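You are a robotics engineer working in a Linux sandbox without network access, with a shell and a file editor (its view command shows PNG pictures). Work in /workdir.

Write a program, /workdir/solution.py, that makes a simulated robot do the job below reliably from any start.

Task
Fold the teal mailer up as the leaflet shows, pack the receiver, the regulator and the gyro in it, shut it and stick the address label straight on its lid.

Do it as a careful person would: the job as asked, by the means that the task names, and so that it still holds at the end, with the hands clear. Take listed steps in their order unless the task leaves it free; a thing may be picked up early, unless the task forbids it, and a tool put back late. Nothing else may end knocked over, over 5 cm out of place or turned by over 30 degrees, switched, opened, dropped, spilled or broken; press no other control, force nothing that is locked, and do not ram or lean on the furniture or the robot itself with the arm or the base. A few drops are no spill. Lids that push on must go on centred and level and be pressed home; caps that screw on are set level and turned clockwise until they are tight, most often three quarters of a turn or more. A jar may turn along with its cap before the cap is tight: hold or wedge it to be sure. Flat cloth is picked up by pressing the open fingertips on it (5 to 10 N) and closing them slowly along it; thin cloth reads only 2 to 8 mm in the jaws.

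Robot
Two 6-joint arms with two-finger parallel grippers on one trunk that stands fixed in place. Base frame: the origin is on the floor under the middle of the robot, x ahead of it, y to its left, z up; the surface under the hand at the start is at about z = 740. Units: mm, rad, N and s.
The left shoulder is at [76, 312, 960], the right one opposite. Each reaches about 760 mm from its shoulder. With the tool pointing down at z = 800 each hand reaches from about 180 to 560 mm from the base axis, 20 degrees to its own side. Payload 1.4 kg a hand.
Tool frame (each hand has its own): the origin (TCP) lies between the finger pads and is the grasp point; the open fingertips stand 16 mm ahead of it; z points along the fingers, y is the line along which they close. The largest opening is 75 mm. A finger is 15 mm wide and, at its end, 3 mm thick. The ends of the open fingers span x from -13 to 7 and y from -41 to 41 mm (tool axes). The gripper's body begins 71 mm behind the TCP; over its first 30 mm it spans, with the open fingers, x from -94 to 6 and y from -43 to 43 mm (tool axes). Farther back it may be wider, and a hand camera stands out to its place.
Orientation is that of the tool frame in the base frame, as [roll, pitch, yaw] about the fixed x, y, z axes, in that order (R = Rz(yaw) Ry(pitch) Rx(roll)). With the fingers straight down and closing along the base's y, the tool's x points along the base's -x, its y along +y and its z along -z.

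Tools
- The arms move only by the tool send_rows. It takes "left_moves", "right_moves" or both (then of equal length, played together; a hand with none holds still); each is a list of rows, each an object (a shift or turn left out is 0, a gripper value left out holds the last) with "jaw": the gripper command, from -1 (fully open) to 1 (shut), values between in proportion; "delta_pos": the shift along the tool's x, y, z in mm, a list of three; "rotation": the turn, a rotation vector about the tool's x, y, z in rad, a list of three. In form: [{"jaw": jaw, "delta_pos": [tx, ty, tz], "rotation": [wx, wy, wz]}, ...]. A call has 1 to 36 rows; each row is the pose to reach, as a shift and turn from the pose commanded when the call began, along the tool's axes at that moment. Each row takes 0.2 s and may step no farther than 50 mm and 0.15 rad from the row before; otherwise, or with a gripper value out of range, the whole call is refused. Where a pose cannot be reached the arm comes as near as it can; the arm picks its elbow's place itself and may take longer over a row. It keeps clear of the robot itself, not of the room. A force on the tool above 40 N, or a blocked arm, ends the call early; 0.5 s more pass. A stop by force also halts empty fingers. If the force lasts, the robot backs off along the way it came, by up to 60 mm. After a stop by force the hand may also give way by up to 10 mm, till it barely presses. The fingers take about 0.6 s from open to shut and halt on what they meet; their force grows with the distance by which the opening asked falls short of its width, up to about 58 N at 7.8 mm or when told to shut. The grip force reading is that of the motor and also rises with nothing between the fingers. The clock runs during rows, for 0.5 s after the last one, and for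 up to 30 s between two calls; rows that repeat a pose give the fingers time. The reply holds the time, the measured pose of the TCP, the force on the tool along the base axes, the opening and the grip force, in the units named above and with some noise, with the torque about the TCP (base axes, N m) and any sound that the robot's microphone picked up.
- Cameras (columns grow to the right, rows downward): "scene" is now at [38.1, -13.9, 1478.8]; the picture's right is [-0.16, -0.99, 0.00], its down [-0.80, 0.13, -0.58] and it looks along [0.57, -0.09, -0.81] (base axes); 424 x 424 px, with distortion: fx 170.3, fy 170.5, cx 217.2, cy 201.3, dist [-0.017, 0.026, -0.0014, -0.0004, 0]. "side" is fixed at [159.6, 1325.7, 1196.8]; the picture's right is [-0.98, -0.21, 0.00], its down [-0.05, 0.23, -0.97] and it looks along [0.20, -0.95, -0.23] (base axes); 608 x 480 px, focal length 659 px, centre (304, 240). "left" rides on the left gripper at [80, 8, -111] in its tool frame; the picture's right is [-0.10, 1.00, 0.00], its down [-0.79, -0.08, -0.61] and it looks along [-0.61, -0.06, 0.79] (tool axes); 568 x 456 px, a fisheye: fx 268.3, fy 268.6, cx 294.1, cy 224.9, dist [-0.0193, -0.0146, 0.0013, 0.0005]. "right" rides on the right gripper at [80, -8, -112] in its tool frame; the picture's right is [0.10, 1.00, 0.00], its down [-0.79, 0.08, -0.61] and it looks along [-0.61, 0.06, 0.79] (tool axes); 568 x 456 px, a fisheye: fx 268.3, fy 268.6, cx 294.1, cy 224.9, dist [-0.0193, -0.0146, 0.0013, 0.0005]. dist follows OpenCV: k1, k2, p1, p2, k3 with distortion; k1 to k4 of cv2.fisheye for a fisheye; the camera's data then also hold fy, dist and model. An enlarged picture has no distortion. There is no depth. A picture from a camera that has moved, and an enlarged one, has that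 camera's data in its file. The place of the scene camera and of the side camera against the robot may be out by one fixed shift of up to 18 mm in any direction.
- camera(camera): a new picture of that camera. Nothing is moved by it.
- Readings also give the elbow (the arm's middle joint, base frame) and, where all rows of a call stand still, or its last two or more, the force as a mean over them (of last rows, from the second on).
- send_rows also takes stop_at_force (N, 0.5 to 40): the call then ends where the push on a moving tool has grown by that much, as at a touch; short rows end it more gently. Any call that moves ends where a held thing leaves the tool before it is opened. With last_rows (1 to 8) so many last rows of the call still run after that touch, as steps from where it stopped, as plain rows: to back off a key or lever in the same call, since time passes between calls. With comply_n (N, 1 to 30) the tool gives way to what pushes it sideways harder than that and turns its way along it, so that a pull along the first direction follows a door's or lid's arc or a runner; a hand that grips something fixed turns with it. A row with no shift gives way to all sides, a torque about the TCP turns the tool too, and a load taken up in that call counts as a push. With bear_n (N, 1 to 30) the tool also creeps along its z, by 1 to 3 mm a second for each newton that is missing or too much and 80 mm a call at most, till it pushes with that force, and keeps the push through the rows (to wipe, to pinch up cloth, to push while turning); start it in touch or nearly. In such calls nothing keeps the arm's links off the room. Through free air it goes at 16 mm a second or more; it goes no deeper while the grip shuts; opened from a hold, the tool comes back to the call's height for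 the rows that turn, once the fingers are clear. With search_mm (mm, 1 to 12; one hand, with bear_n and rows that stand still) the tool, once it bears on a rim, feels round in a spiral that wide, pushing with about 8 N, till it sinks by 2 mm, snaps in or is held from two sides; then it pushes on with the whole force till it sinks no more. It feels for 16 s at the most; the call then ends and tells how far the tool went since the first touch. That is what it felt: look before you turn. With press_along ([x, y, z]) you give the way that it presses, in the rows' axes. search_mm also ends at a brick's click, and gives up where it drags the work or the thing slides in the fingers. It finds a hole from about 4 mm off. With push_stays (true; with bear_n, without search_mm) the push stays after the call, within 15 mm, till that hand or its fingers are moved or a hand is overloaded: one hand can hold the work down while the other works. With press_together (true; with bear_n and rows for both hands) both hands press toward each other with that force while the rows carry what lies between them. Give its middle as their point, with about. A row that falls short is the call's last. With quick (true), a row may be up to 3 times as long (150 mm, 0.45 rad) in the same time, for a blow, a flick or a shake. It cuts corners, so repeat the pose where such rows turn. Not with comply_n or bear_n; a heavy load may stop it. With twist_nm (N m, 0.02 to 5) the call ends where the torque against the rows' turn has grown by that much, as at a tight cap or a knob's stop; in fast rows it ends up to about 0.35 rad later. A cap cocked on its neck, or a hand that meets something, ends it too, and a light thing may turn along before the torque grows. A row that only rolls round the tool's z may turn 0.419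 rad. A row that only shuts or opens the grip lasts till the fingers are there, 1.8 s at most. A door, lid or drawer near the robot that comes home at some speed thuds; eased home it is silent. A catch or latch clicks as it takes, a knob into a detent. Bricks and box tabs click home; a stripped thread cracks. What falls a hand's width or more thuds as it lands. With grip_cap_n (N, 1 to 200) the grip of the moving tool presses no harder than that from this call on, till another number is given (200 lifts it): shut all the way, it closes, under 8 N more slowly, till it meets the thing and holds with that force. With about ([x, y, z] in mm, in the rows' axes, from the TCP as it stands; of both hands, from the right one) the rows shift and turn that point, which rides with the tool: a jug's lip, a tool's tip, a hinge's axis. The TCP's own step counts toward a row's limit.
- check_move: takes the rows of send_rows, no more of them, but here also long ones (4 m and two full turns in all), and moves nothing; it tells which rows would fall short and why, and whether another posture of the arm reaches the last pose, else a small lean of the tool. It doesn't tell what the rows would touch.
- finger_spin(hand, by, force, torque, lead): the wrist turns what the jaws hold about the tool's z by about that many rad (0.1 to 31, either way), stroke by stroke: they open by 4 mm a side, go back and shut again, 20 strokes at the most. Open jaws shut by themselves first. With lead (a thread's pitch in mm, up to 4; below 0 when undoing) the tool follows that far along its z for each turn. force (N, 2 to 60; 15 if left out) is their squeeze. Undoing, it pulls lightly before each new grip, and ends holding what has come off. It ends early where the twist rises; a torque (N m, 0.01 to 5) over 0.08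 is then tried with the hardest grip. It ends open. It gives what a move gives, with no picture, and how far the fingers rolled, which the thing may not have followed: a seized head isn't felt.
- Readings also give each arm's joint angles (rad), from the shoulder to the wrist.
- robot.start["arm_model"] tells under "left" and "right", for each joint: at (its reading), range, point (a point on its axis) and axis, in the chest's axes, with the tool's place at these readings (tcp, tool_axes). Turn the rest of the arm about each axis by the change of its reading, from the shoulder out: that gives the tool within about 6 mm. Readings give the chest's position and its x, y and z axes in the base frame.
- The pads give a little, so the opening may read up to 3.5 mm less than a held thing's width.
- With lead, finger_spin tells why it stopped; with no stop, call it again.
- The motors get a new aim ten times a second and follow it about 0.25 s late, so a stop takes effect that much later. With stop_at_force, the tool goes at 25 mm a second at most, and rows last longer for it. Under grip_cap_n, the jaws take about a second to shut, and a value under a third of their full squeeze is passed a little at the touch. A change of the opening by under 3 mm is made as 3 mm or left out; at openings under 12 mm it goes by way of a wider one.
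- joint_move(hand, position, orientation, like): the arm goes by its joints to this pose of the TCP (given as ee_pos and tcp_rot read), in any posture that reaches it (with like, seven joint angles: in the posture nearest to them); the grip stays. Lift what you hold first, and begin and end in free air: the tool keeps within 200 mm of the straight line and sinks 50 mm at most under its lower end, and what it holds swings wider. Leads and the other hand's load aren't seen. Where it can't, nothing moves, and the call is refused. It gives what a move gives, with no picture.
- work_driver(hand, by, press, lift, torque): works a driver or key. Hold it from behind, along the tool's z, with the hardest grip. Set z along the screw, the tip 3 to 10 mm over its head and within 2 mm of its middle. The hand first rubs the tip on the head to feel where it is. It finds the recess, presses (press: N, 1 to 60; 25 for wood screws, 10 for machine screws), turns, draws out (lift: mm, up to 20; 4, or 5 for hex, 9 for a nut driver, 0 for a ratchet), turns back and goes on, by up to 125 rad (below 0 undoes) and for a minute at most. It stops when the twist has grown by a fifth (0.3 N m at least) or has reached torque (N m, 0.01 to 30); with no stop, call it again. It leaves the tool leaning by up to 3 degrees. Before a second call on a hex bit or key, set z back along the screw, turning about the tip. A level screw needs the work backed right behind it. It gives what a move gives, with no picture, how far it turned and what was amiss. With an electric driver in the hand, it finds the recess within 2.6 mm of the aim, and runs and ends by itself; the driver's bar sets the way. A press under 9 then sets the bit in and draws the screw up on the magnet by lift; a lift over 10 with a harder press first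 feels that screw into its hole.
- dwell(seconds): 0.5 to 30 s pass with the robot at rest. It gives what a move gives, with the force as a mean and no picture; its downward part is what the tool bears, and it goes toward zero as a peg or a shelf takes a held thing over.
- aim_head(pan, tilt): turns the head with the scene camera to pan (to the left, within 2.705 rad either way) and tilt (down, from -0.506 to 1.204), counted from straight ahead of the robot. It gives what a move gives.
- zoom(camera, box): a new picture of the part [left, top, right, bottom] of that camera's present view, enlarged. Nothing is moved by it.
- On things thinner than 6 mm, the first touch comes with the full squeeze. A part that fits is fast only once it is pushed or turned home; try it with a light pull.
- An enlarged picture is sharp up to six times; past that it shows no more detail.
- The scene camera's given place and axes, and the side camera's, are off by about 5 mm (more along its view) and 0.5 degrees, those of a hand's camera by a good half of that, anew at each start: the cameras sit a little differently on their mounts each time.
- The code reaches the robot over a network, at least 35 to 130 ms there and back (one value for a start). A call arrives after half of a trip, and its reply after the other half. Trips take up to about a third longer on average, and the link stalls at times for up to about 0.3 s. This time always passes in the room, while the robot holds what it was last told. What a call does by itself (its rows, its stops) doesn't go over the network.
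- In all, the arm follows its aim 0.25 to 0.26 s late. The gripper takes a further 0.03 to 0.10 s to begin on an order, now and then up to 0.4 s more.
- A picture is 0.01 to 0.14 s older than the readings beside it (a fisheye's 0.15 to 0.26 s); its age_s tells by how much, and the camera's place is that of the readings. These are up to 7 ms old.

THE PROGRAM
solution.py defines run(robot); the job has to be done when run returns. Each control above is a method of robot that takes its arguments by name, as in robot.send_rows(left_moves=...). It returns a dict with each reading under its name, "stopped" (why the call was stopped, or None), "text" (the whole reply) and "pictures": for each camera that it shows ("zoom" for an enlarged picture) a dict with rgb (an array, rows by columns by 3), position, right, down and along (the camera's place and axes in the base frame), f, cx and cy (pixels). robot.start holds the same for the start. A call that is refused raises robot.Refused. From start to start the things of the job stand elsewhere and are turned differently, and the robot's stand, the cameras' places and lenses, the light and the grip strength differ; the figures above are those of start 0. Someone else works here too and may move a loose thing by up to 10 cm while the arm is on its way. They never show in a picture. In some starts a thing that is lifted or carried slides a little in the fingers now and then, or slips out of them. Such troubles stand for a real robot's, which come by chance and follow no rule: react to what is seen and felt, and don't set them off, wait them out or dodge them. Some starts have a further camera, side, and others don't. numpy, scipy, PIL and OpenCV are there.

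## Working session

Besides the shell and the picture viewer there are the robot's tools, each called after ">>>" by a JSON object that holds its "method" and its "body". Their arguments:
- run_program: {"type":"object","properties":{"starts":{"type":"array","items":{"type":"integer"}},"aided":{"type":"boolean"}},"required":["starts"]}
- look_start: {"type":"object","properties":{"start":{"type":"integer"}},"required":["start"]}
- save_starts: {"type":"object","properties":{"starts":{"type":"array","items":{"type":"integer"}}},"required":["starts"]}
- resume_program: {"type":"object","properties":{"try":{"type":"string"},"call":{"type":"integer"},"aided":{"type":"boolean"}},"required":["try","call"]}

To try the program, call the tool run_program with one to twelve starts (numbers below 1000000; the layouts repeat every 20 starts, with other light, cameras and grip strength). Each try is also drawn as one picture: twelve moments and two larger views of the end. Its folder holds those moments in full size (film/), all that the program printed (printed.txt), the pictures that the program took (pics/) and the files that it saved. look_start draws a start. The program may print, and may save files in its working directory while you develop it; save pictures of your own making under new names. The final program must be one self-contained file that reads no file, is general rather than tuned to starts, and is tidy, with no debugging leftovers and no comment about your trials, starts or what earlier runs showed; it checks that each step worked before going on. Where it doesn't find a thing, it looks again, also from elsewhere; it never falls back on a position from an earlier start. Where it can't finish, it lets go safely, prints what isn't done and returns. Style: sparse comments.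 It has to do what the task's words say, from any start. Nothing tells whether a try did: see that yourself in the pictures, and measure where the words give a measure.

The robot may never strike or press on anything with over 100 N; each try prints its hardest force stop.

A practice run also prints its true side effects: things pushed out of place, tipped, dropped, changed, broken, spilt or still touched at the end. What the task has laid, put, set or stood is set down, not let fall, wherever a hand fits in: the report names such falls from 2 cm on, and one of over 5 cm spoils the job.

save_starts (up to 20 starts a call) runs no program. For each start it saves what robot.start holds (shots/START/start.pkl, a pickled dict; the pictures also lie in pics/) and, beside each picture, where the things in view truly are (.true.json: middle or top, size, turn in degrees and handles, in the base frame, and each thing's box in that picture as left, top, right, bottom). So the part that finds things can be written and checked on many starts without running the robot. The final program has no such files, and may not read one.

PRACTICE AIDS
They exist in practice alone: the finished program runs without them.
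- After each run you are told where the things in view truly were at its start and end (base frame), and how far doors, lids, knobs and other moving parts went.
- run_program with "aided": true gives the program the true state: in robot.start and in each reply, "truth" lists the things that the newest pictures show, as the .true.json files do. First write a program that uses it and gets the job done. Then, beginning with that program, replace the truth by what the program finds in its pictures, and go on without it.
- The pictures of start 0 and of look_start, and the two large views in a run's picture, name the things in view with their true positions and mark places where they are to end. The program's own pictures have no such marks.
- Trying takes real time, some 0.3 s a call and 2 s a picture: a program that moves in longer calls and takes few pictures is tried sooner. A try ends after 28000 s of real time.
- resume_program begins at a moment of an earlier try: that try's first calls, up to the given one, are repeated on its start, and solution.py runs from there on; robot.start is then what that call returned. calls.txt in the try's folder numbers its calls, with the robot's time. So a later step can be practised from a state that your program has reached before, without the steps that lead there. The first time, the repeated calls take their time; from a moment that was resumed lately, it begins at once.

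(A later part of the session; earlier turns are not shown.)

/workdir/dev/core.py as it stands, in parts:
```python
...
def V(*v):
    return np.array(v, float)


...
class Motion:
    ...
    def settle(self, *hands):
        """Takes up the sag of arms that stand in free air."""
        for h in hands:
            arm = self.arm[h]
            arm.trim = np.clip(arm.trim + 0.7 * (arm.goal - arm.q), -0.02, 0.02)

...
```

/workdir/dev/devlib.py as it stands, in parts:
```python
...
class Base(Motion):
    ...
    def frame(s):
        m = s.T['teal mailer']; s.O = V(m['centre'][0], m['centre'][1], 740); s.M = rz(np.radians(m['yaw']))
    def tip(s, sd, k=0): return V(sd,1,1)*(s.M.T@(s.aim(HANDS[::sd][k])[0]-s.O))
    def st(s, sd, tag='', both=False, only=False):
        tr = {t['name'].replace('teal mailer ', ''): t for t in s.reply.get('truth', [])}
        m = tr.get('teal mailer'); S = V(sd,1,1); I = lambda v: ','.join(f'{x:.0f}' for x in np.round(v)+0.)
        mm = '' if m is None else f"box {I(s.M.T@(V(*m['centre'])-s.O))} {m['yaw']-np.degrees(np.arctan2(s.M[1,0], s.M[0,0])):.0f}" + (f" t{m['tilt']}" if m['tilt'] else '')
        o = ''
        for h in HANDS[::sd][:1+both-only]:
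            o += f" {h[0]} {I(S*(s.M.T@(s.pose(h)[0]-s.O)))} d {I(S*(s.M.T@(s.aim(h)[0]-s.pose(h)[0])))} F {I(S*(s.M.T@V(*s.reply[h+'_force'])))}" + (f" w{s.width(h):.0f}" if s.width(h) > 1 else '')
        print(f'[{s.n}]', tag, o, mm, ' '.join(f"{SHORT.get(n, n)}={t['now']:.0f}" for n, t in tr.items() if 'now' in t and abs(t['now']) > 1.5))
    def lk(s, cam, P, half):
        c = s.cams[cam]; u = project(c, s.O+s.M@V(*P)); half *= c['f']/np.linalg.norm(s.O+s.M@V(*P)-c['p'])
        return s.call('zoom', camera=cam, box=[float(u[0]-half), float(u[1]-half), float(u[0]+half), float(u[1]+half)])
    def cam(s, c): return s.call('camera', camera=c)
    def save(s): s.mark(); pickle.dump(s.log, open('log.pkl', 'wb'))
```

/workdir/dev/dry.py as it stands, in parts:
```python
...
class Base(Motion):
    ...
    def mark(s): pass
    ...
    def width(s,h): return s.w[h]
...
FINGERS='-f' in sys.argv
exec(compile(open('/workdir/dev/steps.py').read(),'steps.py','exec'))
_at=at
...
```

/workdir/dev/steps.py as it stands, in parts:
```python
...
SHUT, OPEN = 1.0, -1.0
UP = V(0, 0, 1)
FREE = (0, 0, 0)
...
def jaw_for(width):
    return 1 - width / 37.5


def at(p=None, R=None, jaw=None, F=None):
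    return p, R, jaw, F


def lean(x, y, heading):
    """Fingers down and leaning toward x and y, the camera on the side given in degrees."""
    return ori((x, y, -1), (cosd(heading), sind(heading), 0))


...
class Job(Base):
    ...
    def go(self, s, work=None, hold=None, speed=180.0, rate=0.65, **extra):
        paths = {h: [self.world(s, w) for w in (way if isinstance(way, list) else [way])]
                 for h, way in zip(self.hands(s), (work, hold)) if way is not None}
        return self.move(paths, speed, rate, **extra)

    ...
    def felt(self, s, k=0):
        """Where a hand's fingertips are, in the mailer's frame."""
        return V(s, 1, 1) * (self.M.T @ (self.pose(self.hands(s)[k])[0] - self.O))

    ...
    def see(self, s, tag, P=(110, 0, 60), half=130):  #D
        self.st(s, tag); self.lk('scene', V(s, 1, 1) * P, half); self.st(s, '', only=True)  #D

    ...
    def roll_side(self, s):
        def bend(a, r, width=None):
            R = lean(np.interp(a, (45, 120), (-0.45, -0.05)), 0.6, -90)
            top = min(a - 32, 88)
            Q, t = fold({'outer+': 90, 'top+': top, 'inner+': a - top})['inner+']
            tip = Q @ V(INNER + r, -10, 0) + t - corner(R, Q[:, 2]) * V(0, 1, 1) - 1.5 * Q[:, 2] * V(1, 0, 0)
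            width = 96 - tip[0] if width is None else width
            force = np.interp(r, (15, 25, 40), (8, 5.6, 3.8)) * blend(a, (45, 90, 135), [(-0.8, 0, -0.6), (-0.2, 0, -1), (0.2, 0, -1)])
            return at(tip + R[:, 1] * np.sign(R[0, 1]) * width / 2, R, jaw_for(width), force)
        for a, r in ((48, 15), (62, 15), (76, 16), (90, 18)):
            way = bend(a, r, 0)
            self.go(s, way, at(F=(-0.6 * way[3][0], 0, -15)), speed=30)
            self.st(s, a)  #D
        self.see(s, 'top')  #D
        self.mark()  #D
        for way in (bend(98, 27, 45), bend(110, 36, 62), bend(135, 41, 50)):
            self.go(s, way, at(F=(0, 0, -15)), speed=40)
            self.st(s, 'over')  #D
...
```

```bash
cd /workdir; cat runs/053*/printed.txt | cut -c1-220; ls runs/053*/pics runs/053*/; cat runs/052*/printed.txt | cut -c1-220 | tail -42; cat mont
```

```text
[65] pried  l 170,0,57 d -2,0,2 F 5,1,4 w40 box 1,0,1 0 Li=46 F=86 Lt=14 Lbe=84 Lfe=99
[66] free  l 203,-1,62 d 1,1,0 F 0,0,-1 w40 box 1,0,2 0 Li=19 F=87 Lt=2 Lbe=84 Lfe=99
[68] raised  l 78,-2,91 d 7,-2,-5 F 2,-2,2 box 2,1,1 -1 Li=30 Lt=8 F=86 Lo=90 Lfe=99 Lbe=90
MARK 68
[69] 48  l 69,-6,86 d 13,2,-2 F 3,0,2 box 2,1,1 0 Li=43 Lt=16 F=87 Lfe=99 Lo=91 Lbe=93
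[70] 62  l 67,-7,81 d 11,2,0 F 3,-1,4 box 2,1,1 0 Li=46 Lt=23 Lfe=99 Lo=91 F=87 Lbe=93
[71] 76  l 64,-7,77 d 9,2,1 F 1,0,4 box 2,1,1 0 Li=49 Lt=31 Lfe=99 Lo=91 F=86 Lbe=93
[72] 90  l 63,-7,69 d 6,2,4 F 1,1,4 box 2,1,1 0 Li=50 Lt=46 Lfe=99 Lo=90 F=86 Lbe=90 B=82
[72] top  l 63,-7,69 d 6,2,4 F 1,1,4 box 2,1,1 0 Li=50 Lt=46 Lfe=99 Lo=90 F=86 Lbe=90 B=82
[73]   box 2,1,1 0 Li=50 Lt=46 Lfe=99 Lo=90 F=86 Lbe=90 B=82
MARK 73
[74] over  l 59,-6,71 d 24,2,-6 F -4,-2,9 w45 box 2,1,1 0 Li=52 Lt=61 Lfe=99 F=86 Lo=77 Lbe=87
[75] over  l 51,-6,72 d 32,2,-16 F -3,-4,11 w61 box 2,1,1 0 Li=52 Lt=62 Lfe=99 F=86 Lo=77 Lbe=87
[76] over  l 55,-5,67 d 25,1,-28 F -1,-10,22 w50 box 2,1,1 0 Li=56 Lt=59 Lfe=100 F=86 Lo=78 Lbe=87 B=83
[76] over  l 55,-5,67 d 25,1,-28 F -1,-10,22 w50 box 2,1,1 0 Li=56 Lt=59 Lfe=100 F=86 Lo=78 Lbe=87 B=83
[77]   box 2,1,1 0 Li=56 Lt=59 Lfe=100 F=86 Lo=78 Lbe=87 B=83
MARK 77
[78] 150  l 57,-1,64 d 23,-3,-32 F -1,-10,25 w33 box 2,1,1 -1 Li=57 Lt=58 Lfe=107 Lo=81 F=87 Lbe=95 B=84
[79]   box 2,1,1 -1 Li=57 Lt=58 Lfe=107 Lo=81 F=87 Lbe=95 B=84
[80] 165  l 50,12,60 d 34,-18,-34 F -4,-1,12 w23 box 2,1,1 -1 Li=71 Lt=46 Lo=84 Lfe=108 Lbe=88 F=88 B=84
[81]   box 2,1,1 -1 Li=71 Lt=46 Lo=84 Lfe=108 Lbe=88 F=88 B=84
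[82] 180  l 51,16,56 d 39,-27,-34 F -3,-1,11 w12 box 2,1,1 -1 Li=79 Lt=40 Lo=84 Lbe=88 Lfe=107 F=88 B=84
[83]   box 2,1,1 -1 Li=79 Lt=40 Lo=84 Lbe=88 Lfe=107 F=88 B=84
[84] shut  l 56,15,53 d 34,-26,-31 F -3,0,9 box 2,1,1 -1 Li=82 Lt=39 Lo=84 Lbe=88 Lfe=104 F=88 B=84
[85]   box 2,1,1 -1 Li=82 Lt=39 Lo=84 Lbe=88 Lfe=104 F=88 B=84
MARK 85
[86]  ! left hand out of reach, approached as far as the arm can: row 9 (row 9: the arm would meet the robot's body; short by 9.0 mm and 0.035 rad) | stopped in row 9 (left hand): the force on the tool passed its limit a
[86] down  l 56,6,30 d 0,0,0 F -1,1,1 box -4,4,3 0 t1 Li=92 Lo=87 Lfe=89 Lt=51 Lbe=89 F=86 B=84
[87]   box -4,4,3 0 t1 Li=92 Lo=87 Lfe=89 Lt=51 Lbe=89 F=86 B=84
[88] free  l 63,-31,95 d -8,7,5 F 1,0,-2 w35 box -5,-2,2 1 Li=59 F=87 Lfe=89 Lt=35 Lo=58 Lbe=84
[90] look  r 57,-58,33 d -1,4,1 F 0,0,0 w2 box -4,-2,2 1 F=87 Rbe=-6 B=83 Rw=30 Li=51 Lt=32
MARK 90
MARK 90
runs/053_start18/:
calls.txt
film
film.png
log.pkl
pics
printed.txt
solution.py
state68.pkl
state73.pkl
state77.pkl
state85.pkl
state90.pkl

runs/053_start18/pics:
089_zoom.json
089_zoom.png
102_zoom.json
102_zoom.png
106_zoom.json
106_zoom.png
108_zoom.json
108_zoom.png
110_zoom.json
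110_zoom.png
112_zoom.json
112_zoom.png
115_zoom.json
115_zoom.png
117_zoom.json
117_zoom.png
120_zoom.json
120_zoom.png
[56] free  l 201,0,170 d -1,0,0 F 1,2,0 box 0,0,2 0 F=87 Rbe=-6 B=84 Rw=30
[57] look  r 63,-61,30 d -5,4,5 F -2,1,17 w2 box 0,0,2 0 F=87 Rbe=-6 B=84 Rw=30
MARK 57
[60] front  l 62,-41,28 d -1,10,4 F 3,0,2 box 0,0,2 0 Lfe=171 F=87 Lbe=84 B=84
[61] free  l 157,-34,86 d 0,0,-1 F -1,-1,-2 box 0,0,2 0 F=87 Lfe=99 Lbe=84
[62] look  r 63,-61,30 d -5,4,5 F -2,0,17 w2 box 0,0,2 0 F=87 Lfe=99 Lbe=84
MARK 62
[65] pried  l 170,0,57 d -1,0,1 F 5,1,4 w40 box 1,0,1 0 Li=46 F=86 Lt=14 Lbe=84 Lfe=99
[66] free  l 203,0,63 d 1,0,-1 F 1,0,-1 w40 box 1,0,2 0 Li=19 F=86 Lt=2 Lbe=84 Lfe=99
[66] pried  l 203,0,63 d 1,0,-1 F 1,0,-1 w40 box 1,0,2 0 Li=19 F=86 Lt=2 Lbe=84 Lfe=99
[67]   box 1,0,2 0 Li=19 F=86 Lt=2 Lbe=84 Lfe=99
MARK 67
[69] under  l 216,-4,16 d -10,0,2 F 2,0,0 box 1,0,1 0 Li=24 F=87 Lt=4 Rbe=-6 B=84 Lfe=99
[70]   box 1,0,1 0 Li=24 F=87 Lt=4 Rbe=-6 B=84 Lfe=99
[71] (45, 112)  l 171,-3,85 d 3,-1,-4 F 1,-1,-2 box 1,1,1 0 Li=36 F=87 Lt=11 Lo=27 Lfe=99 Lbe=84
[72]   box 1,1,1 0 Li=36 F=87 Lt=11 Lo=27 Lfe=99 Lbe=84
[73] (100, 104)  l 70,-3,109 d 8,-1,-5 F 1,-1,0 box 1,1,1 0 Li=36 Lt=11 F=87 Lo=84 Lfe=99 Lbe=88
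[74]   box 1,1,1 0 Li=36 Lt=11 F=87 Lo=84 Lfe=99 Lbe=88
MARK 74
[75] 60  l 81,-6,89 d 7,2,0 F 0,-1,2 w67 box 1,1,1 0 Li=47 Lt=15 F=87 Lfe=99 Lo=90 Lbe=90
[76]   box 1,1,1 0 Li=47 Lt=15 F=87 Lfe=99 Lo=90 Lbe=90
[77] 90  l 80,-8,67 d 2,4,3 F 0,-1,2 w74 box 1,1,1 0 Lt=16 Li=77 Lfe=99 Lo=90 F=87 Lbe=90
[78]   box 1,1,1 0 Lt=16 Li=77 Lfe=99 Lo=90 F=87 Lbe=90
[79] 135  l 79,-8,37 d 0,3,4 F -1,0,2 w48 box 1,1,1 0 Li=121 Lfe=92 Lt=13 Lo=87 Lbe=89 F=87 B=83
[80]   box 1,1,1 0 Li=121 Lfe=92 Lt=13 Lo=87 Lbe=89 F=87 B=83
MARK 80
[81] 150  l 81,-10,28 d -2,5,5 F -1,1,2 w33 box 1,1,1 0 Lfe=91 Li=136 Lo=90 Lt=12 Lbe=90 F=87 B=84
[82]   box 1,1,1 0 Lfe=91 Li=136 Lo=90 Lt=12 Lbe=90 F=87 B=84
[83] 165  l 83,-10,24 d 1,4,2 F -1,0,2 w24 box 1,1,1 0 Lfe=90 Li=133 Lo=90 Lt=25 Lbe=90 F=87 B=84
[84]   box 1,1,1 0 Lfe=90 Li=133 Lo=90 Lt=25 Lbe=90 F=87 B=84
[85]  ! stopped in row 2 (left hand): the held thing left the tool; the commanded pose is now the measured one
[85] 180  l 90,-9,24 d 0,0,0 F 0,0,1 w13 box -1,2,2 0 Lfe=90 Li=122 Lo=90 Lt=52 Lbe=90 F=86 B=84
[86]   box -1,2,2 0 Lfe=90 Li=122 Lo=90 Lt=52 Lbe=90 F=86 B=84
[87] shut  l 93,-9,23 d -3,1,1 F -3,0,0 w8 box -2,1,2 0 Lfe=90 Li=123 Lo=90 Lt=57 Lbe=90 F=86 B=84
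[88]   box -2,1,2 0 Lfe=90 Li=123 Lo=90 Lt=57 Lbe=90 F=86 B=84
MARK 88
[89] down  l 92,-12,20 d -2,4,3 F -3,0,13 w8 box -2,1,2 0 Lfe=90 Li=122 Lo=90 Lt=58 Lbe=90 F=86 B=84
[90]   box -2,1,2 0 Lfe=90 Li=122 Lo=90 Lt=58 Lbe=90 F=86 B=84
[91] free  l 92,-38,93 d -1,0,0 F 0,0,-2 w36 box -3,-1,2 0 Li=74 F=87 Lfe=90 Lt=31 Lo=52 Lbe=84
[92] look  r 58,-58,33 d 1,2,0 F 0,-1,1 w2 box -3,-1,2 0 Li=74 F=87 Lfe=90 Lt=31 Lo=52 Lbe=84
MARK 92
MARK 92
#!/usr/bin/env python3
import sys,glob
from PIL import Image, ImageDraw
# mont run cols size n1 n2 ...   (numbers of pics, or all)
run=sorted(glob.glob(f'/workdir/runs/{int(sys.argv[1]):03d}_*'))[0] if sys.argv[1].isdigit() else sys.argv[1]
cols=int(sys.argv[2]); W=int(sys.argv[3]); fs=[]
for a in sys.argv[4:] or ['all']:
    if a=='all': fs+=[f for f in sorted(glob.glob(run+'/pics/*.png')) if '/000_' not in f]
    elif '-' in a and a.replace('-','').isdigit():
        lo,hi=map(int,a.split('-'))
        for n in range(lo,hi+1): fs+=sorted(glob.glob(run+f'/pics/{n:03d}_*.png'))
    elif a.isdigit(): fs+=sorted(glob.glob(run+f'/pics/{int(a):03d}_*.png'))
    else: fs+=sorted(glob.glob(run+'/'+a))
ims=[Image.open(f).convert('RGB') for f in fs]
ims=[m.resize((W,int(m.size[1]*W/m.size[0])),Image.LANCZOS) for m in ims]
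H=max(m.size[1] for m in ims); rows=(len(ims)+cols-1)//cols
o=Image.new('RGB',(W*min(cols,len(ims)),H*rows))
for i,(m,f) in enumerate(zip(ims,fs)):
    ImageDraw.Draw(m).text((3,3),f.split('/')[-1][:-4],fill=(255,0,0)); o.paste(m,((i%cols)*W,(i//cols)*H))
o.save('/workdir/pics/a.png'); print(o.size,len(ims))
```

```bash
cd /workdir; python3 - <<'E'
s=open('dev/steps.py').read()
i=s.index("        for a, r in ((48, 15)")
s=s[:i]+'''        way = bend(40, 15, 0)
        self.go(s, [at(way[0] + V(14, 0, 14), way[1], F=FREE), at(bend(40, 15, 66)[0] + V(8, 0, 10), jaw=jaw_for(66))], speed=80)
        for a, r in ((48, 15), (62, 15), (76, 16), (90, 18), (105, 22), (120, 27), (135, 33), (148, 40)):
            way = bend(a, r, 66)
            self.go(s, way, at(F=(-0.6 * way[3][0], 0, -15)), speed=30)
            self.st(s, a)  #D
        self.see(s, 'top')  #D
        self.mark()  #D
        self.go(s, at((90, -8, 24), F=(0, 0, -2)), speed=30)
        self.st(s, 'mid')  #D
        for w in (45, 30, 20):
            self.go(s, [at(jaw=jaw_for(w))] * 2)
            self.st(s, w)  #D
        self.mark()  #D
        self.go(s, [at(jaw=SHUT)] * 5, grip_cap_n=12)
        self.see(s, 'shut')  #D
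        self.mark()  #D
'''
open('dev/steps.py','w').write(s)
E
cat > dev/e.py <<'E'
def run(robot):
    b = Job(robot)
    def look(P, half):
        b.lk('scene', P, half); b.st(1, 'look'); b.frame(); b.mark()
    b.roll_side(-1); b.cam('left'); b.cam('right')
    b.save()
E
./mk dev/e.py 53 68
```

```text
(no output)
```

>>> {"method": "resume_program", "body": {"try": "053_start18", "call": 68, "aided": true}}

```text
start 18: the program ran to its end; ended at 208 s after 18 calls; force stops 0; side effects: ml box front is still touched; ml box left side is still touched; ml box left inner is still touched; picture: runs/054_start18/film.png
truly, at the start (base frame, mm): teal mailer middle [311.0, -14.0, 741.0], turned -72.0 degrees; receiver middle [422.0, 374.0, 752.0], turned -10.0 degrees; teal mailer inside top [315.0, -13.0, 743.0], turned -72.0 degrees; regulator middle [412.0, 300.0, 753.0], turned -3.0 degrees; gyro middle [432.0, 449.0, 752.0], turned -1.0 degrees; address label middle [358.0, -368.0, 815.0], turned -70.0 degrees; teal mailer front wall middle [227.0, -40.0, 741.0], turned to 0.0 degrees (shut 90.0, open 0.0); sunscreen middle [265.0, 585.0, 781.0], turned -100.0 degrees; teal mailer right front ear middle [263.0, -150.0, 741.0], turned to -0.0 degrees (shut 90.0, open 0.0); teal mailer right outer wall middle [349.0, -133.0, 741.0], turned to -0.0 degrees (shut 90.0, open 0.0); teal mailer right wall top middle [359.0, -166.0, 741.0], turned to 0.0 degrees (shut 90.0, open 0.0); teal mailer back wall middle [395.0, 13.0, 741.0], turned to -0.0 degrees (shut 90.0, open 0.0); teal mailer left front ear middle [194.0, 69.0, 741.0], turned to -0.0 degrees (shut 90.0, open 0.0); teal mailer right back ear middle [428.0, -97.0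, 741.0], turned to 0.0 degrees (shut 90.0, open 0.0); teal mailer left outer wall middle [273.0, 105.0, 741.0], turned to -0.0 degrees (shut 90.0, open 0.0); teal mailer right inner wall middle [370.0, -199.0, 741.0], turned to 0.0 degrees (shut 90.0, open 0.0)
truly, at the end (base frame, mm): teal mailer middle [379.0, -8.0, 741.0], turned -94.0 degrees; receiver middle [422.0, 374.0, 752.0], turned -10.0 degrees; teal mailer inside top [383.0, -8.0, 743.0], turned -94.0 degrees; regulator middle [412.0, 300.0, 753.0], turned -3.0 degrees; gyro middle [432.0, 449.0, 752.0], turned -1.0 degrees; address label middle [358.0, -368.0, 815.0], turned -70.0 degrees; teal mailer left front ear middle [353.0, 85.0, 773.0], turned to 89.5 degrees (shut 90.0, open 0.0); teal mailer left inner wall middle [385.0, 72.0, 775.0], turned to 81.7 degrees (shut 90.0, open 0.0); teal mailer left outer wall middle [386.0, 86.0, 773.0], turned to 89.0 degrees (shut 90.0, open 0.0); teal mailer left wall top middle [386.0, 83.0, 805.0], turned to 84.6 degrees (shut 90.0, open 0.0); teal mailer right front ear middle [312.0, -118.0, 772.0], turned to -1.1 degrees (shut 90.0, open 0.0); teal mailer left back ear middle [421.0, 80.0, 774.0], turned to 89.3 degrees (shut 90.0, open 0.0); teal mailer front wall middle [321.0, -3.0, 773.0], turned to 86.6 degrees (shut 90.0, open 0.0); teal mailer right outer wall middle [369.0, -132.0, 742.0], turned to 0.2 degrees (shut 90.0, open 0.0); teal mailer back wall middle [439.0, -12.0, 773.0], turned to 83.3 degrees (shut 90.0, open 0.0); teal mailer right wall top middle [367.0, -167.0, 742.0], turned to -0.0 degrees (shut 90.0, open 0.0)
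truly, parts that move: teal mailer front wall turns from 90 (shut) to 0 (open) degrees: 0 at the start, 0 to 86.6 on the way, 86.6 at the end; teal mailer right front ear turns from 90 (shut) to 0 (open) degrees: -0 at the start, -1.1 to -0 on the way, -1.1 at the end; teal mailer right outer wall turns from 90 (shut) to 0 (open) degrees: -0 at the start, -0 to 0.3 on the way, 0.2 at the end; teal mailer right wall top turns from 90 (shut) to 0 (open) degrees: 0 at the start, 0 to 0 on the way, -0 at the end; teal mailer back wall turns from 90 (shut) to 0 (open) degrees: -0 at the start, -0 to 83.7 on the way, 83.3 at the end; teal mailer left front ear turns from 90 (shut) to 0 (open) degrees: -0 at the start, -0 to 99.4 on the way, 89.5 at the end; teal mailer right back ear turns from 90 (shut) to 0 (open) degrees: 0 at the start, -6 to 0 on the way, -6 at the end; teal mailer left outer wall turns from 90 (shut) to 0 (open) degrees: -0 at the start, -0.1 to 90.7 on the way, 89 at the end
[70] 48  l 102,-11,70 d 11,6,1 F 3,1,3 w66 box 2,1,1 0 Lt=16 Li=42 Lo=91 Lfe=99 F=87 Lbe=93
[71] 62  l 100,-11,67 d 9,7,3 F 2,-1,4 w66 box 2,1,1 0 Lt=26 Li=44 Lo=91 Lfe=99 F=87 Lbe=93
[72] 76  l 99,-11,65 d 7,7,4 F 3,-1,3 w66 box 2,1,1 0 Lt=36 Li=45 Lfe=99 Lo=91 F=86 Lbe=93
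[73] 90  l 98,-12,60 d 4,7,6 F 0,0,4 w66 box 2,1,1 0 Lt=53 Lfe=99 Lo=91 Li=45 F=86 Lbe=93
[74] 105  l 97,-12,54 d 0,8,8 F 2,-1,3 w66 box 2,1,1 0 Lt=73 Lfe=99 Lo=91 Li=44 Lbe=92 F=87
[75] 120  l 93,-14,47 d 1,10,8 F 1,-2,4 w66 box 2,1,1 0 Lt=82 Lfe=92 Lo=88 Li=45 Lbe=89 F=87
[76] 135  l 95,-14,37 d -1,9,7 F -1,1,4 w66 box 2,1,1 0 Lfe=91 Lt=85 Lo=88 Li=54 Lbe=89 F=87
[77] 148  l 95,-13,27 d 0,8,6 F -1,0,4 w66 box 2,1,1 0 Lfe=91 Lo=88 Lt=86 Li=62 Lbe=89 F=87
[77] top  l 95,-13,27 d 0,8,6 F -1,0,4 w66 box 2,1,1 0 Lfe=91 Lo=88 Lt=86 Li=62 Lbe=89 F=87
[78]   box 2,1,1 0 Lfe=91 Lo=88 Lt=86 Li=62 Lbe=89 F=87
MARK 78
[79] mid  l 87,-12,22 d 3,4,2 F 1,-1,2 w66 box 2,1,1 0 Lfe=91 Lo=88 Li=60 Lt=85 Lbe=89 F=87 B=83
[80] 45  l 84,-11,22 d 6,3,2 F 0,-1,1 w45 box 2,1,1 0 Lfe=91 Lo=88 Li=66 Lt=85 Lbe=89 F=87 B=83
[81] 30  l 82,-11,23 d 8,3,1 F 0,-1,1 w30 box 2,1,1 0 Lfe=90 Li=71 Lo=89 Lt=86 Lbe=89 F=87 B=83
[82] 20  l 84,-11,22 d 6,3,2 F -1,0,3 w21 box 2,1,1 0 Lfe=90 Li=79 Lo=89 Lt=86 Lbe=89 F=87 B=83
MARK 82
[83] shut  l 85,-11,22 d 5,3,2 F 1,-1,2 w19 box 2,1,1 0 Lfe=90 Li=82 Lo=89 Lt=85 Lbe=89 F=87 B=83
[84]   box 2,1,1 0 Lfe=90 Li=82 Lo=89 Lt=85 Lbe=89 F=87 B=83
MARK 84
MARK 86
```

```bash
cd /workdir; cat > dev/e.py <<'E'
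def run(robot):
    b = Job(robot); s=-1
    for cap in (18, 26, 36, 58):
        b.go(s, [at(jaw=SHUT)] * 4, grip_cap_n=cap)
        b.st(s, cap); print(b.reply['left_grip_force'])
        if b.width('left') < 11: break
    b.mark()
    b.go(s, [at(F=FREE), at(jaw=jaw_for(35)), at(), at(), at(b.tip(s) + V(0, -30, 70))], grip_cap_n=200)
    b.see(s, 'free')
    b.save()
E
./mk dev/e.py 54 84; ./mont 54 2 700 all
```

```text
(1400, 1400) 4
```

>>> {"method": "resume_program", "body": {"try": "054_start18", "call": 84, "aided": true}}

```text
start 18: the program ran to its end; ended at 213 s after 4 calls; force stops 0; side effects: ml box front is still touched; picture: runs/055_start18/film.png
truly, at the start (base frame, mm): teal mailer middle [311.0, -14.0, 741.0], turned -72.0 degrees; receiver middle [422.0, 374.0, 752.0], turned -10.0 degrees; teal mailer inside top [315.0, -13.0, 743.0], turned -72.0 degrees; regulator middle [412.0, 300.0, 753.0], turned -3.0 degrees; gyro middle [432.0, 449.0, 752.0], turned -1.0 degrees; address label middle [358.0, -368.0, 815.0], turned -70.0 degrees; teal mailer front wall middle [227.0, -40.0, 741.0], turned to 0.0 degrees (shut 90.0, open 0.0); sunscreen middle [265.0, 585.0, 781.0], turned -100.0 degrees; teal mailer right front ear middle [263.0, -150.0, 741.0], turned to -0.0 degrees (shut 90.0, open 0.0); teal mailer right outer wall middle [349.0, -133.0, 741.0], turned to -0.0 degrees (shut 90.0, open 0.0); teal mailer right wall top middle [359.0, -166.0, 741.0], turned to 0.0 degrees (shut 90.0, open 0.0); teal mailer back wall middle [395.0, 13.0, 741.0], turned to -0.0 degrees (shut 90.0, open 0.0); teal mailer left front ear middle [194.0, 69.0, 741.0], turned to -0.0 degrees (shut 90.0, open 0.0);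 teal mailer right back ear middle [428.0, -97.0, 741.0], turned to 0.0 degrees (shut 90.0, open 0.0); teal mailer left outer wall middle [273.0, 105.0, 741.0], turned to -0.0 degrees (shut 90.0, open 0.0); teal mailer right inner wall middle [370.0, -199.0, 741.0], turned to 0.0 degrees (shut 90.0, open 0.0)
truly, at the end (base frame, mm): teal mailer middle [379.0, -8.0, 741.0], turned -94.0 degrees; receiver middle [422.0, 374.0, 752.0], turned -10.0 degrees; teal mailer inside top [383.0, -8.0, 743.0], turned -94.0 degrees; regulator middle [412.0, 300.0, 753.0], turned -3.0 degrees; gyro middle [432.0, 449.0, 752.0], turned -1.0 degrees; address label middle [358.0, -368.0, 815.0], turned -70.0 degrees; teal mailer right front ear middle [312.0, -118.0, 772.0], turned to -1.1 degrees (shut 90.0, open 0.0); teal mailer left wall top middle [386.0, 82.0, 806.0], turned to 69.4 degrees (shut 90.0, open 0.0); teal mailer front wall middle [321.0, -3.0, 773.0], turned to 86.6 degrees (shut 90.0, open 0.0); teal mailer left front ear middle [353.0, 85.0, 773.0], turned to 89.5 degrees (shut 90.0, open 0.0); teal mailer left inner wall middle [386.0, 78.0, 776.0], turned to 109.3 degrees (shut 90.0, open 0.0); teal mailer left outer wall middle [386.0, 85.0, 773.0], turned to 89.9 degrees (shut 90.0, open 0.0); teal mailer right outer wall middle [369.0, -132.0, 742.0], turned to 0.2 degrees (shut 90.0, open 0.0); teal mailer left back ear middle [421.0, 79.0, 774.0], turned to 89.5 degrees (shut 90.0, open 0.0); teal mailer left lid wing middle [456.0, 92.0, 859.0], turned to 0.2 degrees (shut 90.0, open 0.0); teal mailer right wall top middle [367.0, -167.0, 742.0], turned to -0.0 degrees (shut 90.0, open 0.0)
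truly, parts that move: teal mailer front wall turns from 90 (shut) to 0 (open) degrees: 0 at the start, 0 to 86.6 on the way, 86.6 at the end; teal mailer right front ear turns from 90 (shut) to 0 (open) degrees: -0 at the start, -1.1 to -0 on the way, -1.1 at the end; teal mailer right outer wall turns from 90 (shut) to 0 (open) degrees: -0 at the start, -0 to 0.2 on the way, 0.2 at the end; teal mailer right wall top turns from 90 (shut) to 0 (open) degrees: 0 at the start, 0 to 0 on the way, -0 at the end; teal mailer back wall turns from 90 (shut) to 0 (open) degrees: -0 at the start, -0 to 83.3 on the way, 83.3 at the end; teal mailer left front ear turns from 90 (shut) to 0 (open) degrees: -0 at the start, -0 to 99.4 on the way, 89.5 at the end; teal mailer right back ear turns from 90 (shut) to 0 (open) degrees: 0 at the start, 0 to 0 on the way, 0 at the end; teal mailer left outer wall turns from 90 (shut) to 0 (open) degrees: -0 at the start, -0 to 90.7 on the way, 89.9 at the end
[85] 18  l 85,-11,22 d 5,3,2 F 0,-2,4 w19 box 2,1,1 0 Lfe=90 Li=83 Lo=89 Lt=84 Lbe=89 F=87 B=83
13.9
[86] 26  l 89,-11,22 d 1,3,2 F -1,-1,4 w9 box 2,1,2 0 Lfe=90 Li=110 Lo=90 Lt=70 Lbe=90 F=87 B=83
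22.0
MARK 86
[87] free  l 89,-38,95 d 1,0,-1 F 0,1,-1 w35 box 2,1,1 0 Lt=69 F=87 Lfe=90 Li=109 Lo=90 Lbe=90
[88]   box 2,1,1 0 Lt=69 F=87 Lfe=90 Li=109 Lo=90 Lbe=90
MARK 88
```

View /workdir/pics/a.png

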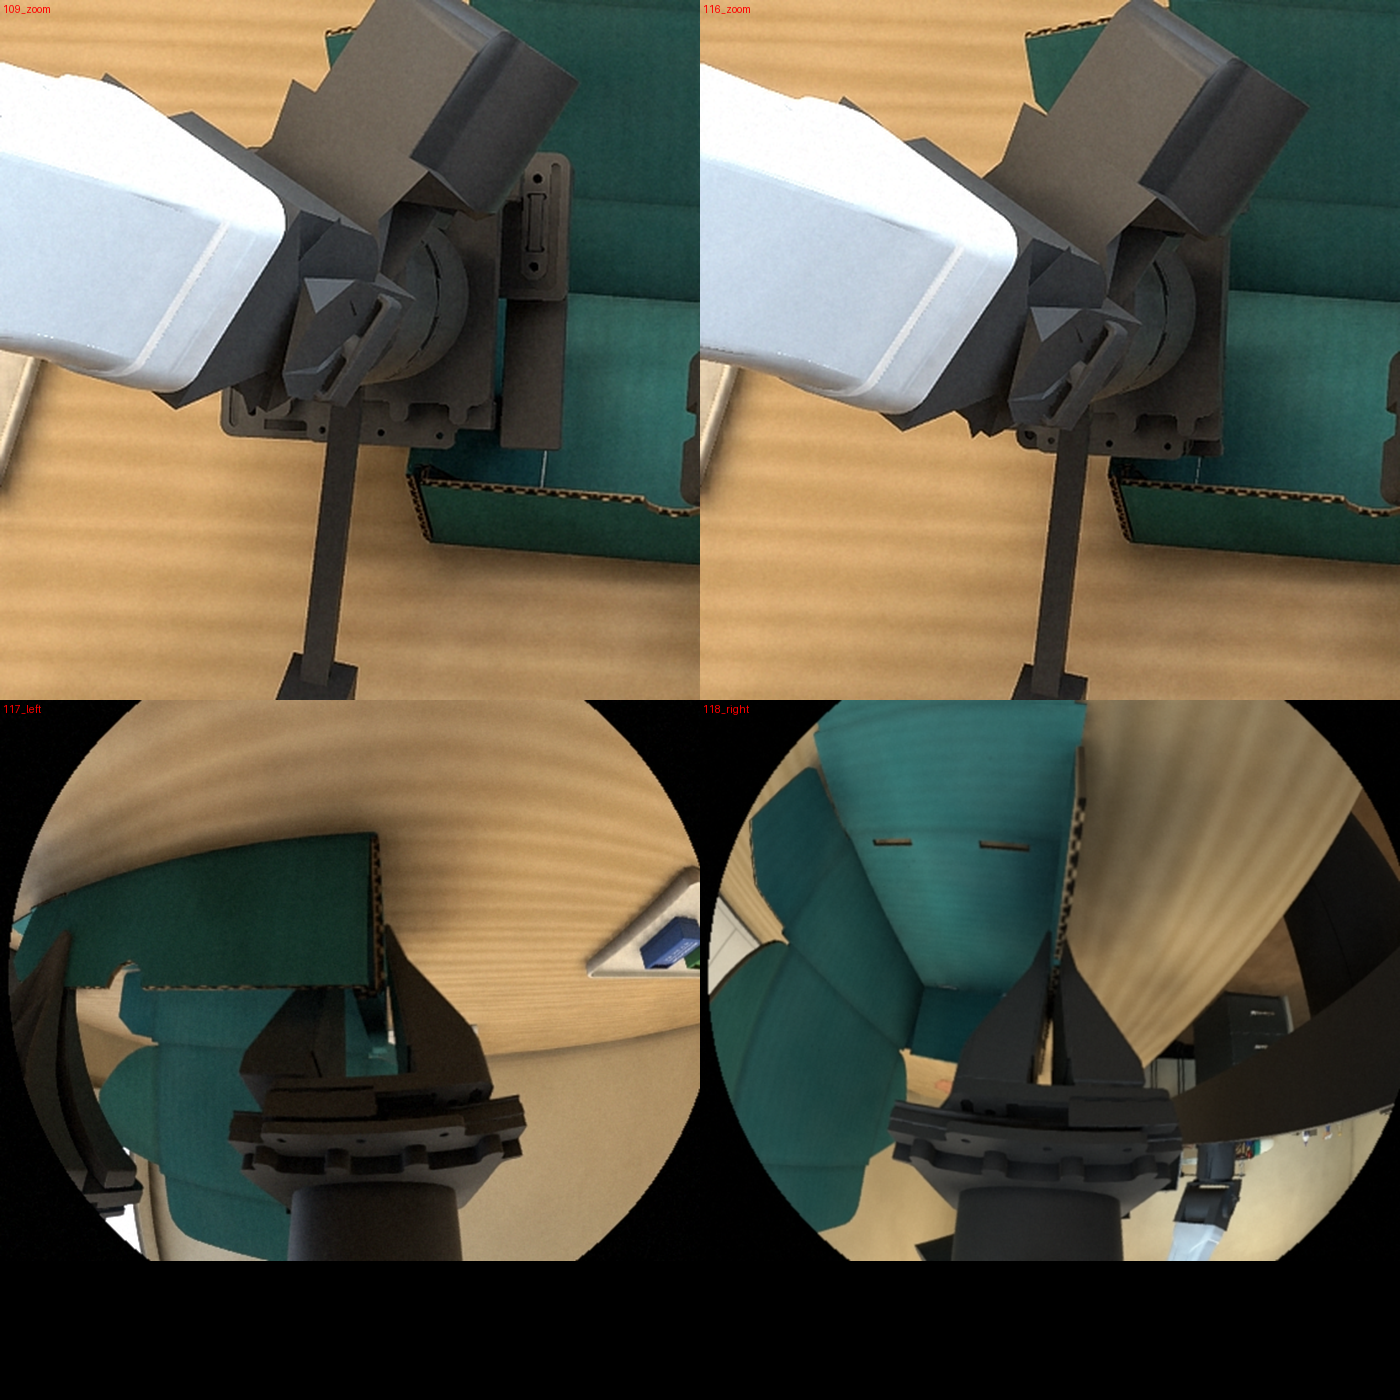

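```bash
cd /workdir; python3 -c "
import pickle
L=pickle.load(open('runs/055_start18/log.pkl','rb'))
print(L[1][2]['text']); print(L[1][2].keys())"
cat > dev/e.py <<'E'
def run(robot):
    b = Job(robot); s=-1
    R = lean(-0.1, 0.25, -130)
    for y in (0,):
        b.go(s, [at((88, y, 95), R, SHUT), at((88, y, 76))])
        b.settle('left')
        b.go(s, [at((88, y, 65))], speed=15)
        for f in (4, 8, 14, 22):
            b.go(s, at(F=-f*UP)); b.st(s, f)
        b.go(s, [at(F=FREE), at((88, y, 95))])
    b.go(s, at((200,-40,150)))
    b.see(s, 'free', (60,0,30), 70)
    b.save()
E
./mk dev/e.py 55 88
```

```text
clock: 210.5
left_ee_pos: [365.1, 78.3, 780.2]
left_tcp_rot: [-3.138, 0.557, 3.007]
left_force: [-0.7, -0.5, 4.4]
left_mean force: [-0.7, 0.27, 4.26]
left_moment: [0.44, 0.19, -0.05]
left_gripper_width: 9.2
left_grip_force: 22.0
left_joint angles: [0.698, 0.436, 0.0, 2.222, -0.003, 1.855, 0.492]
left_elbow: [160.9, 214.9, 1199.1]
right_ee_pos: [307.6, -61.5, 792.2]
right_tcp_rot: [-3.075, 0.469, -1.613]
right_force: [-0.3, 0.1, 15.2]
right_mean force: [-0.69, 0.85, 14.88]
right_moment: [0.08, -0.08, -0.04]
right_gripper_width: 2.2
right_grip_force: 55.8
right_joint angles: [0.712, 0.335, 0.0, 2.272, 0.152, 1.283, -0.745]
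right_elbow: [141.2, -230.0, 1209.0]
left joints allow a turn about the tool's z of: [1.047, -1.571]
chest position: [-0.1, -0.1, 960.0]
chest axes: [[1.0, 0.0, 0.0002], [0.0, 1.0, 0.0], [-0.0002, 0.0, 1.0]]
head pan, tilt: [0.01, 1.023]
dict_keys(['stopped', 'text', 'clock', 'left_ee_pos', 'left_tcp_rot', 'left_force', 'left_mean force', 'left_moment', 'left_gripper_width', 'left_grip_force', 'left_joint angles', 'left_elbow', 'right_ee_pos', 'right_tcp_rot', 'right_force', 'right_mean force', 'right_moment', 'right_gripper_width', 'right_grip_force', 'right_joint angles', 'right_elbow', "left joints allow a turn about the tool's z of", 'chest position', 'chest axes', 'head pan, tilt', 'truth', 'pictures'])
```

>>> {"method": "resume_program", "body": {"try": "055_start18", "call": 88, "aided": true}}

```text
start 18: the program ran to its end; ended at 225 s after 9 calls; force stops 0; side effects: ml box front is still touched; picture: runs/056_start18/film.png
truly, at the start (base frame, mm): teal mailer middle [311.0, -14.0, 741.0], turned -72.0 degrees; receiver middle [422.0, 374.0, 752.0], turned -10.0 degrees; teal mailer inside top [315.0, -13.0, 743.0], turned -72.0 degrees; regulator middle [412.0, 300.0, 753.0], turned -3.0 degrees; gyro middle [432.0, 449.0, 752.0], turned -1.0 degrees; address label middle [358.0, -368.0, 815.0], turned -70.0 degrees; teal mailer front wall middle [227.0, -40.0, 741.0], turned to 0.0 degrees (shut 90.0, open 0.0); sunscreen middle [265.0, 585.0, 781.0], turned -100.0 degrees; teal mailer right front ear middle [263.0, -150.0, 741.0], turned to -0.0 degrees (shut 90.0, open 0.0); teal mailer right outer wall middle [349.0, -133.0, 741.0], turned to -0.0 degrees (shut 90.0, open 0.0); teal mailer right wall top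 middle [359.0, -166.0, 741.0], turned to 0.0 degrees (shut 90.0, open 0.0); teal mailer back wall middle [395.0, 13.0, 741.0], turned to -0.0 degrees (shut 90.0, open 0.0); teal mailer left front ear middle [194.0, 69.0, 741.0], turned to -0.0 degrees (shut 90.0, open 0.0); teal mailer right back ear middle [428.0, -97.0, 741.0], turned to 0.0 degrees (shut 90.0, open 0.0); teal mailer left outer wall middle [273.0, 105.0, 741.0], turned to -0.0 degrees (shut 90.0, open 0.0); teal mailer right inner wall middle [370.0, -199.0, 741.0], turned to 0.0 degrees (shut 90.0, open 0.0)
truly, at the end (base frame, mm): teal mailer middle [379.0, -8.0, 742.0], turned -94.0 degrees; receiver middle [422.0, 374.0, 752.0], turned -10.0 degrees; teal mailer inside top [383.0, -8.0, 743.0], turned -94.0 degrees; regulator middle [412.0, 300.0, 753.0], turned -3.0 degrees; gyro middle [432.0, 449.0, 752.0], turned -1.0 degrees; address label middle [358.0, -368.0, 815.0], turned -70.0 degrees; teal mailer right front ear middle [312.0, -118.0, 772.0], turned to -1.1 degrees (shut 90.0, open 0.0); teal mailer front wall middle [321.0, -3.0, 773.0], turned to 86.7 degrees (shut 90.0, open 0.0); teal mailer right outer wall middle [369.0, -132.0, 742.0], turned to 0.2 degrees (shut 90.0, open 0.0); teal mailer right wall top middle [367.0, -167.0, 742.0], turned to -0.0 degrees (shut 90.0, open 0.0); teal mailer right back ear middle [433.0, -127.0, 771.0], turned to -6.0 degrees (shut 90.0, open 0.0); teal mailer back wall middle [439.0, -12.0, 773.0], turned to 83.3 degrees (shut 90.0, open 0.0); teal mailer right lid wing middle [429.0, -114.0, 860.0], turned to 29.6 degrees (shut 90.0, open 0.0); teal mailer right inner wall middle [364.0, -201.0, 742.0], turned to -0.0 degrees (shut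 90.0, open 0.0); teal mailer left lid wing middle [456.0, 92.0, 859.0], turned to 0.2 degrees (shut 90.0, open 0.0); teal mailer left front ear middle [353.0, 85.0, 773.0], turned to 89.5 degrees (shut 90.0, open 0.0)
truly, parts that move: teal mailer front wall turns from 90 (shut) to 0 (open) degrees: 0 at the start, 0 to 86.7 on the way, 86.7 at the end; teal mailer right front ear turns from 90 (shut) to 0 (open) degrees: -0 at the start, -1.1 to -0 on the way, -1.1 at the end; teal mailer right outer wall turns from 90 (shut) to 0 (open) degrees: -0 at the start, -0 to 0.2 on the way, 0.2 at the end; teal mailer right wall top turns from 90 (shut) to 0 (open) degrees: 0 at the start, 0 to 0 on the way, -0 at the end; teal mailer back wall turns from 90 (shut) to 0 (open) degrees: -0 at the start, -0 to 83.3 on the way, 83.3 at the end; teal mailer left front ear turns from 90 (shut) to 0 (open) degrees: -0 at the start, -0 to 89.5 on the way, 89.5 at the end; teal mailer right back ear turns from 90 (shut) to 0 (open) degrees: 0 at the start, -6 to 0 on the way, -6 at the end; teal mailer left outer wall turns from 90 (shut) to 0 (open) degrees: -0 at the start, -0 to 89.9 on the way, 89.8 at the end
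[91] 4  l 88,0,66 d 0,0,-1 F 1,-2,6 box 2,1,1 0 Lt=70 Li=109 Lo=90 Lfe=90 Lbe=90 F=87
[92] 8  l 88,-1,65 d 0,1,0 F 1,-2,10 box 2,1,1 0 Lt=70 Li=109 Lo=90 Lfe=90 Lbe=90 F=87
[93] 14  l 88,-2,64 d 0,2,1 F 0,0,17 box 2,1,1 0 Lt=70 Li=109 Lo=90 Lfe=90 Lbe=90 F=87
[94] 22  l 89,-6,62 d -1,6,3 F 1,0,23 box 2,1,1 0 Lt=70 Li=109 Lo=90 Lfe=90 Lbe=90 F=87
[96] free  l 201,-39,151 d -1,-1,-1 F -1,2,1 box 2,1,2 0 F=87 Rbe=-6 B=83 Rw=30 Lfe=90
[97]   box 2,1,2 0 F=87 Rbe=-6 B=83 Rw=30 Lfe=90
MARK 97
```

```bash
cd /workdir; ./mont 56 1 900 all; ls runs/056*/film | head -20; cat runs/056*/calls.txt | tail -14 | cut -c1-200
```

```text
(900, 1800) 2
00_208s.png
01_208s.png
02_208s.png
03_219s.png
04_219s.png
05_219s.png
06_219s.png
07_219s.png
08_219s.png
09_225s.png
10_225s.png
11_225s.png
84 207.8 s zoom
85 209.1 s send_rows
86 210.5 s send_rows
87 212.7 s send_rows
88 212.7 s zoom
89 214.9 s send_rows
90 216.2 s send_rows
91 217.2 s send_rows
92 218.2 s send_rows
93 219.3 s send_rows
94 220.7 s send_rows
95 223.6 s send_rows
96 225.0 s send_rows
97 225.0 s zoom
```

View /workdir/pics/a.png

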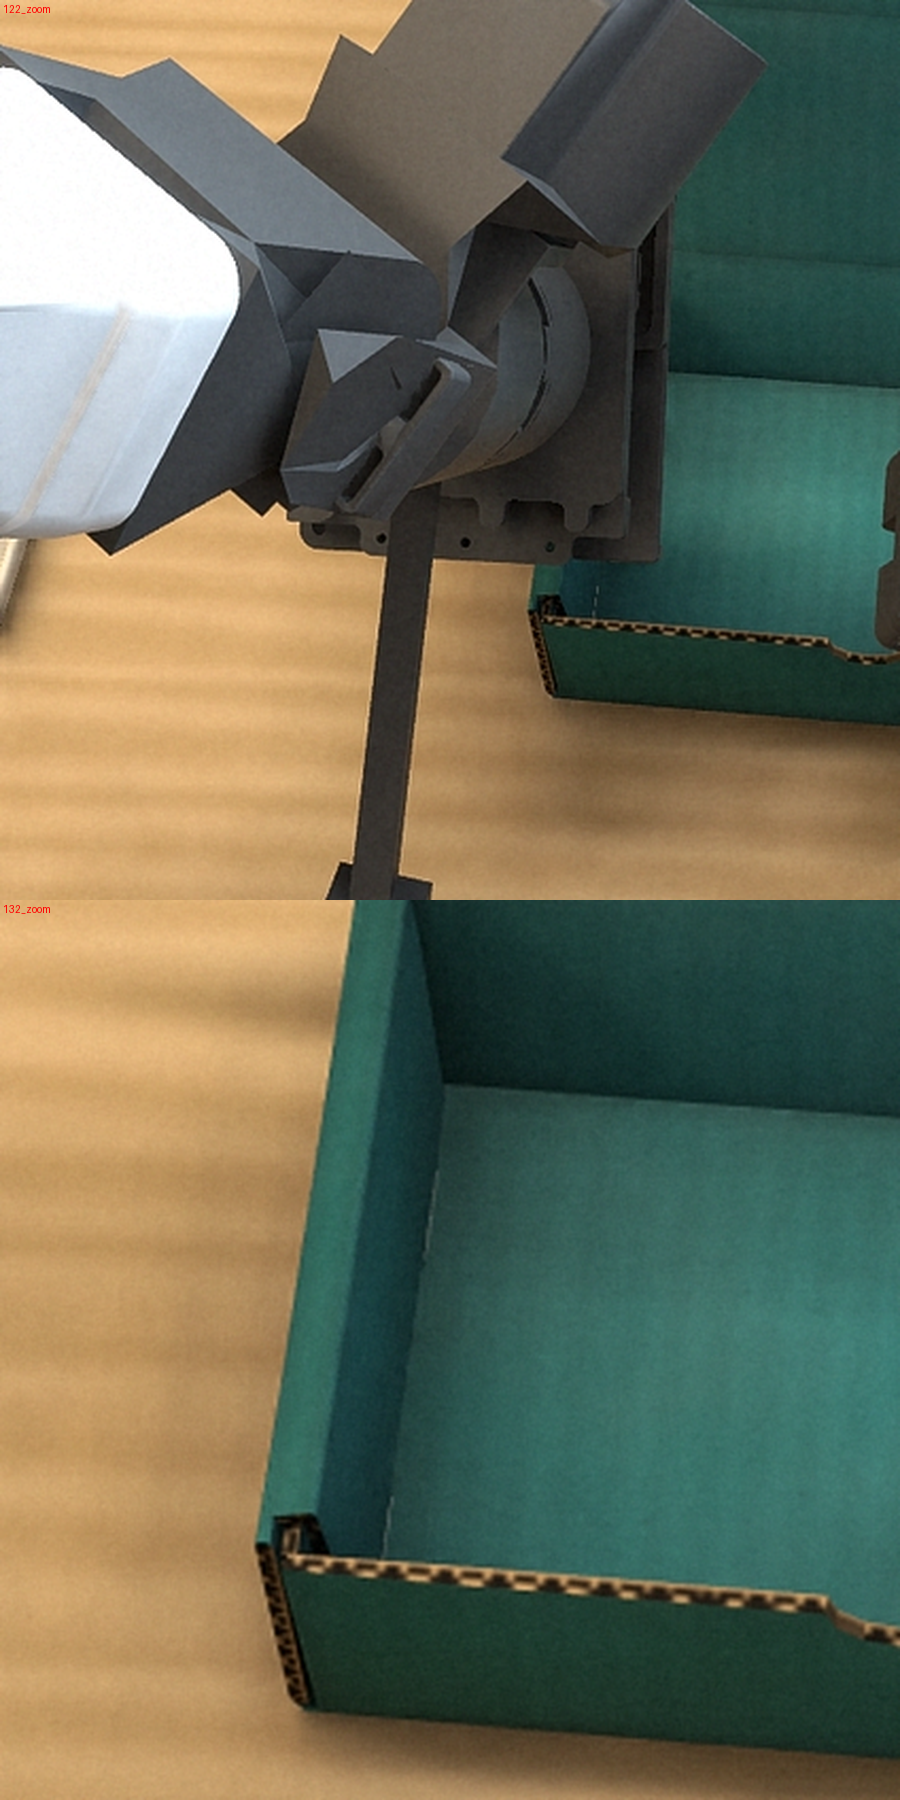

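```bash
cd /workdir; cat > dev/e.py <<'E'
def run(robot):
    b = Job(robot); s=-1
    b.go(s, [at(jaw=SHUT)] * 3, grip_cap_n=9)
    b.st(s, 'cap'); print(b.reply['left_grip_force'])
    for f in (10, 16, 22, 28):
        b.go(s, at(F=-f*UP)); b.st(s, f); print(b.reply['left_grip_force'])
        if b.felt(s)[2] < 12: break
    b.mark()
    b.go(s, [at(F=FREE), at(jaw=jaw_for(35)), at(), at(), at(b.tip(s) + V(0, -30, 70))], grip_cap_n=200)
    b.st(s, 'free')
    R = lean(-0.1, 0.25, -130)
    for y in (0,):
        b.go(s, [at((88, y, 95), R, SHUT), at((88, y, 76))])
        b.settle('left')
        b.go(s, [at((88, y, 65))], speed=15)
        for f in (8, 14, 22):
            b.go(s, at(F=-f*UP)); b.st(s, f)
        b.go(s, [at(F=FREE), at((88, y, 95))])
    b.st(s, 'free')
    b.save()
E
./mk dev/e.py 55 86
```

```text
(no output)
```

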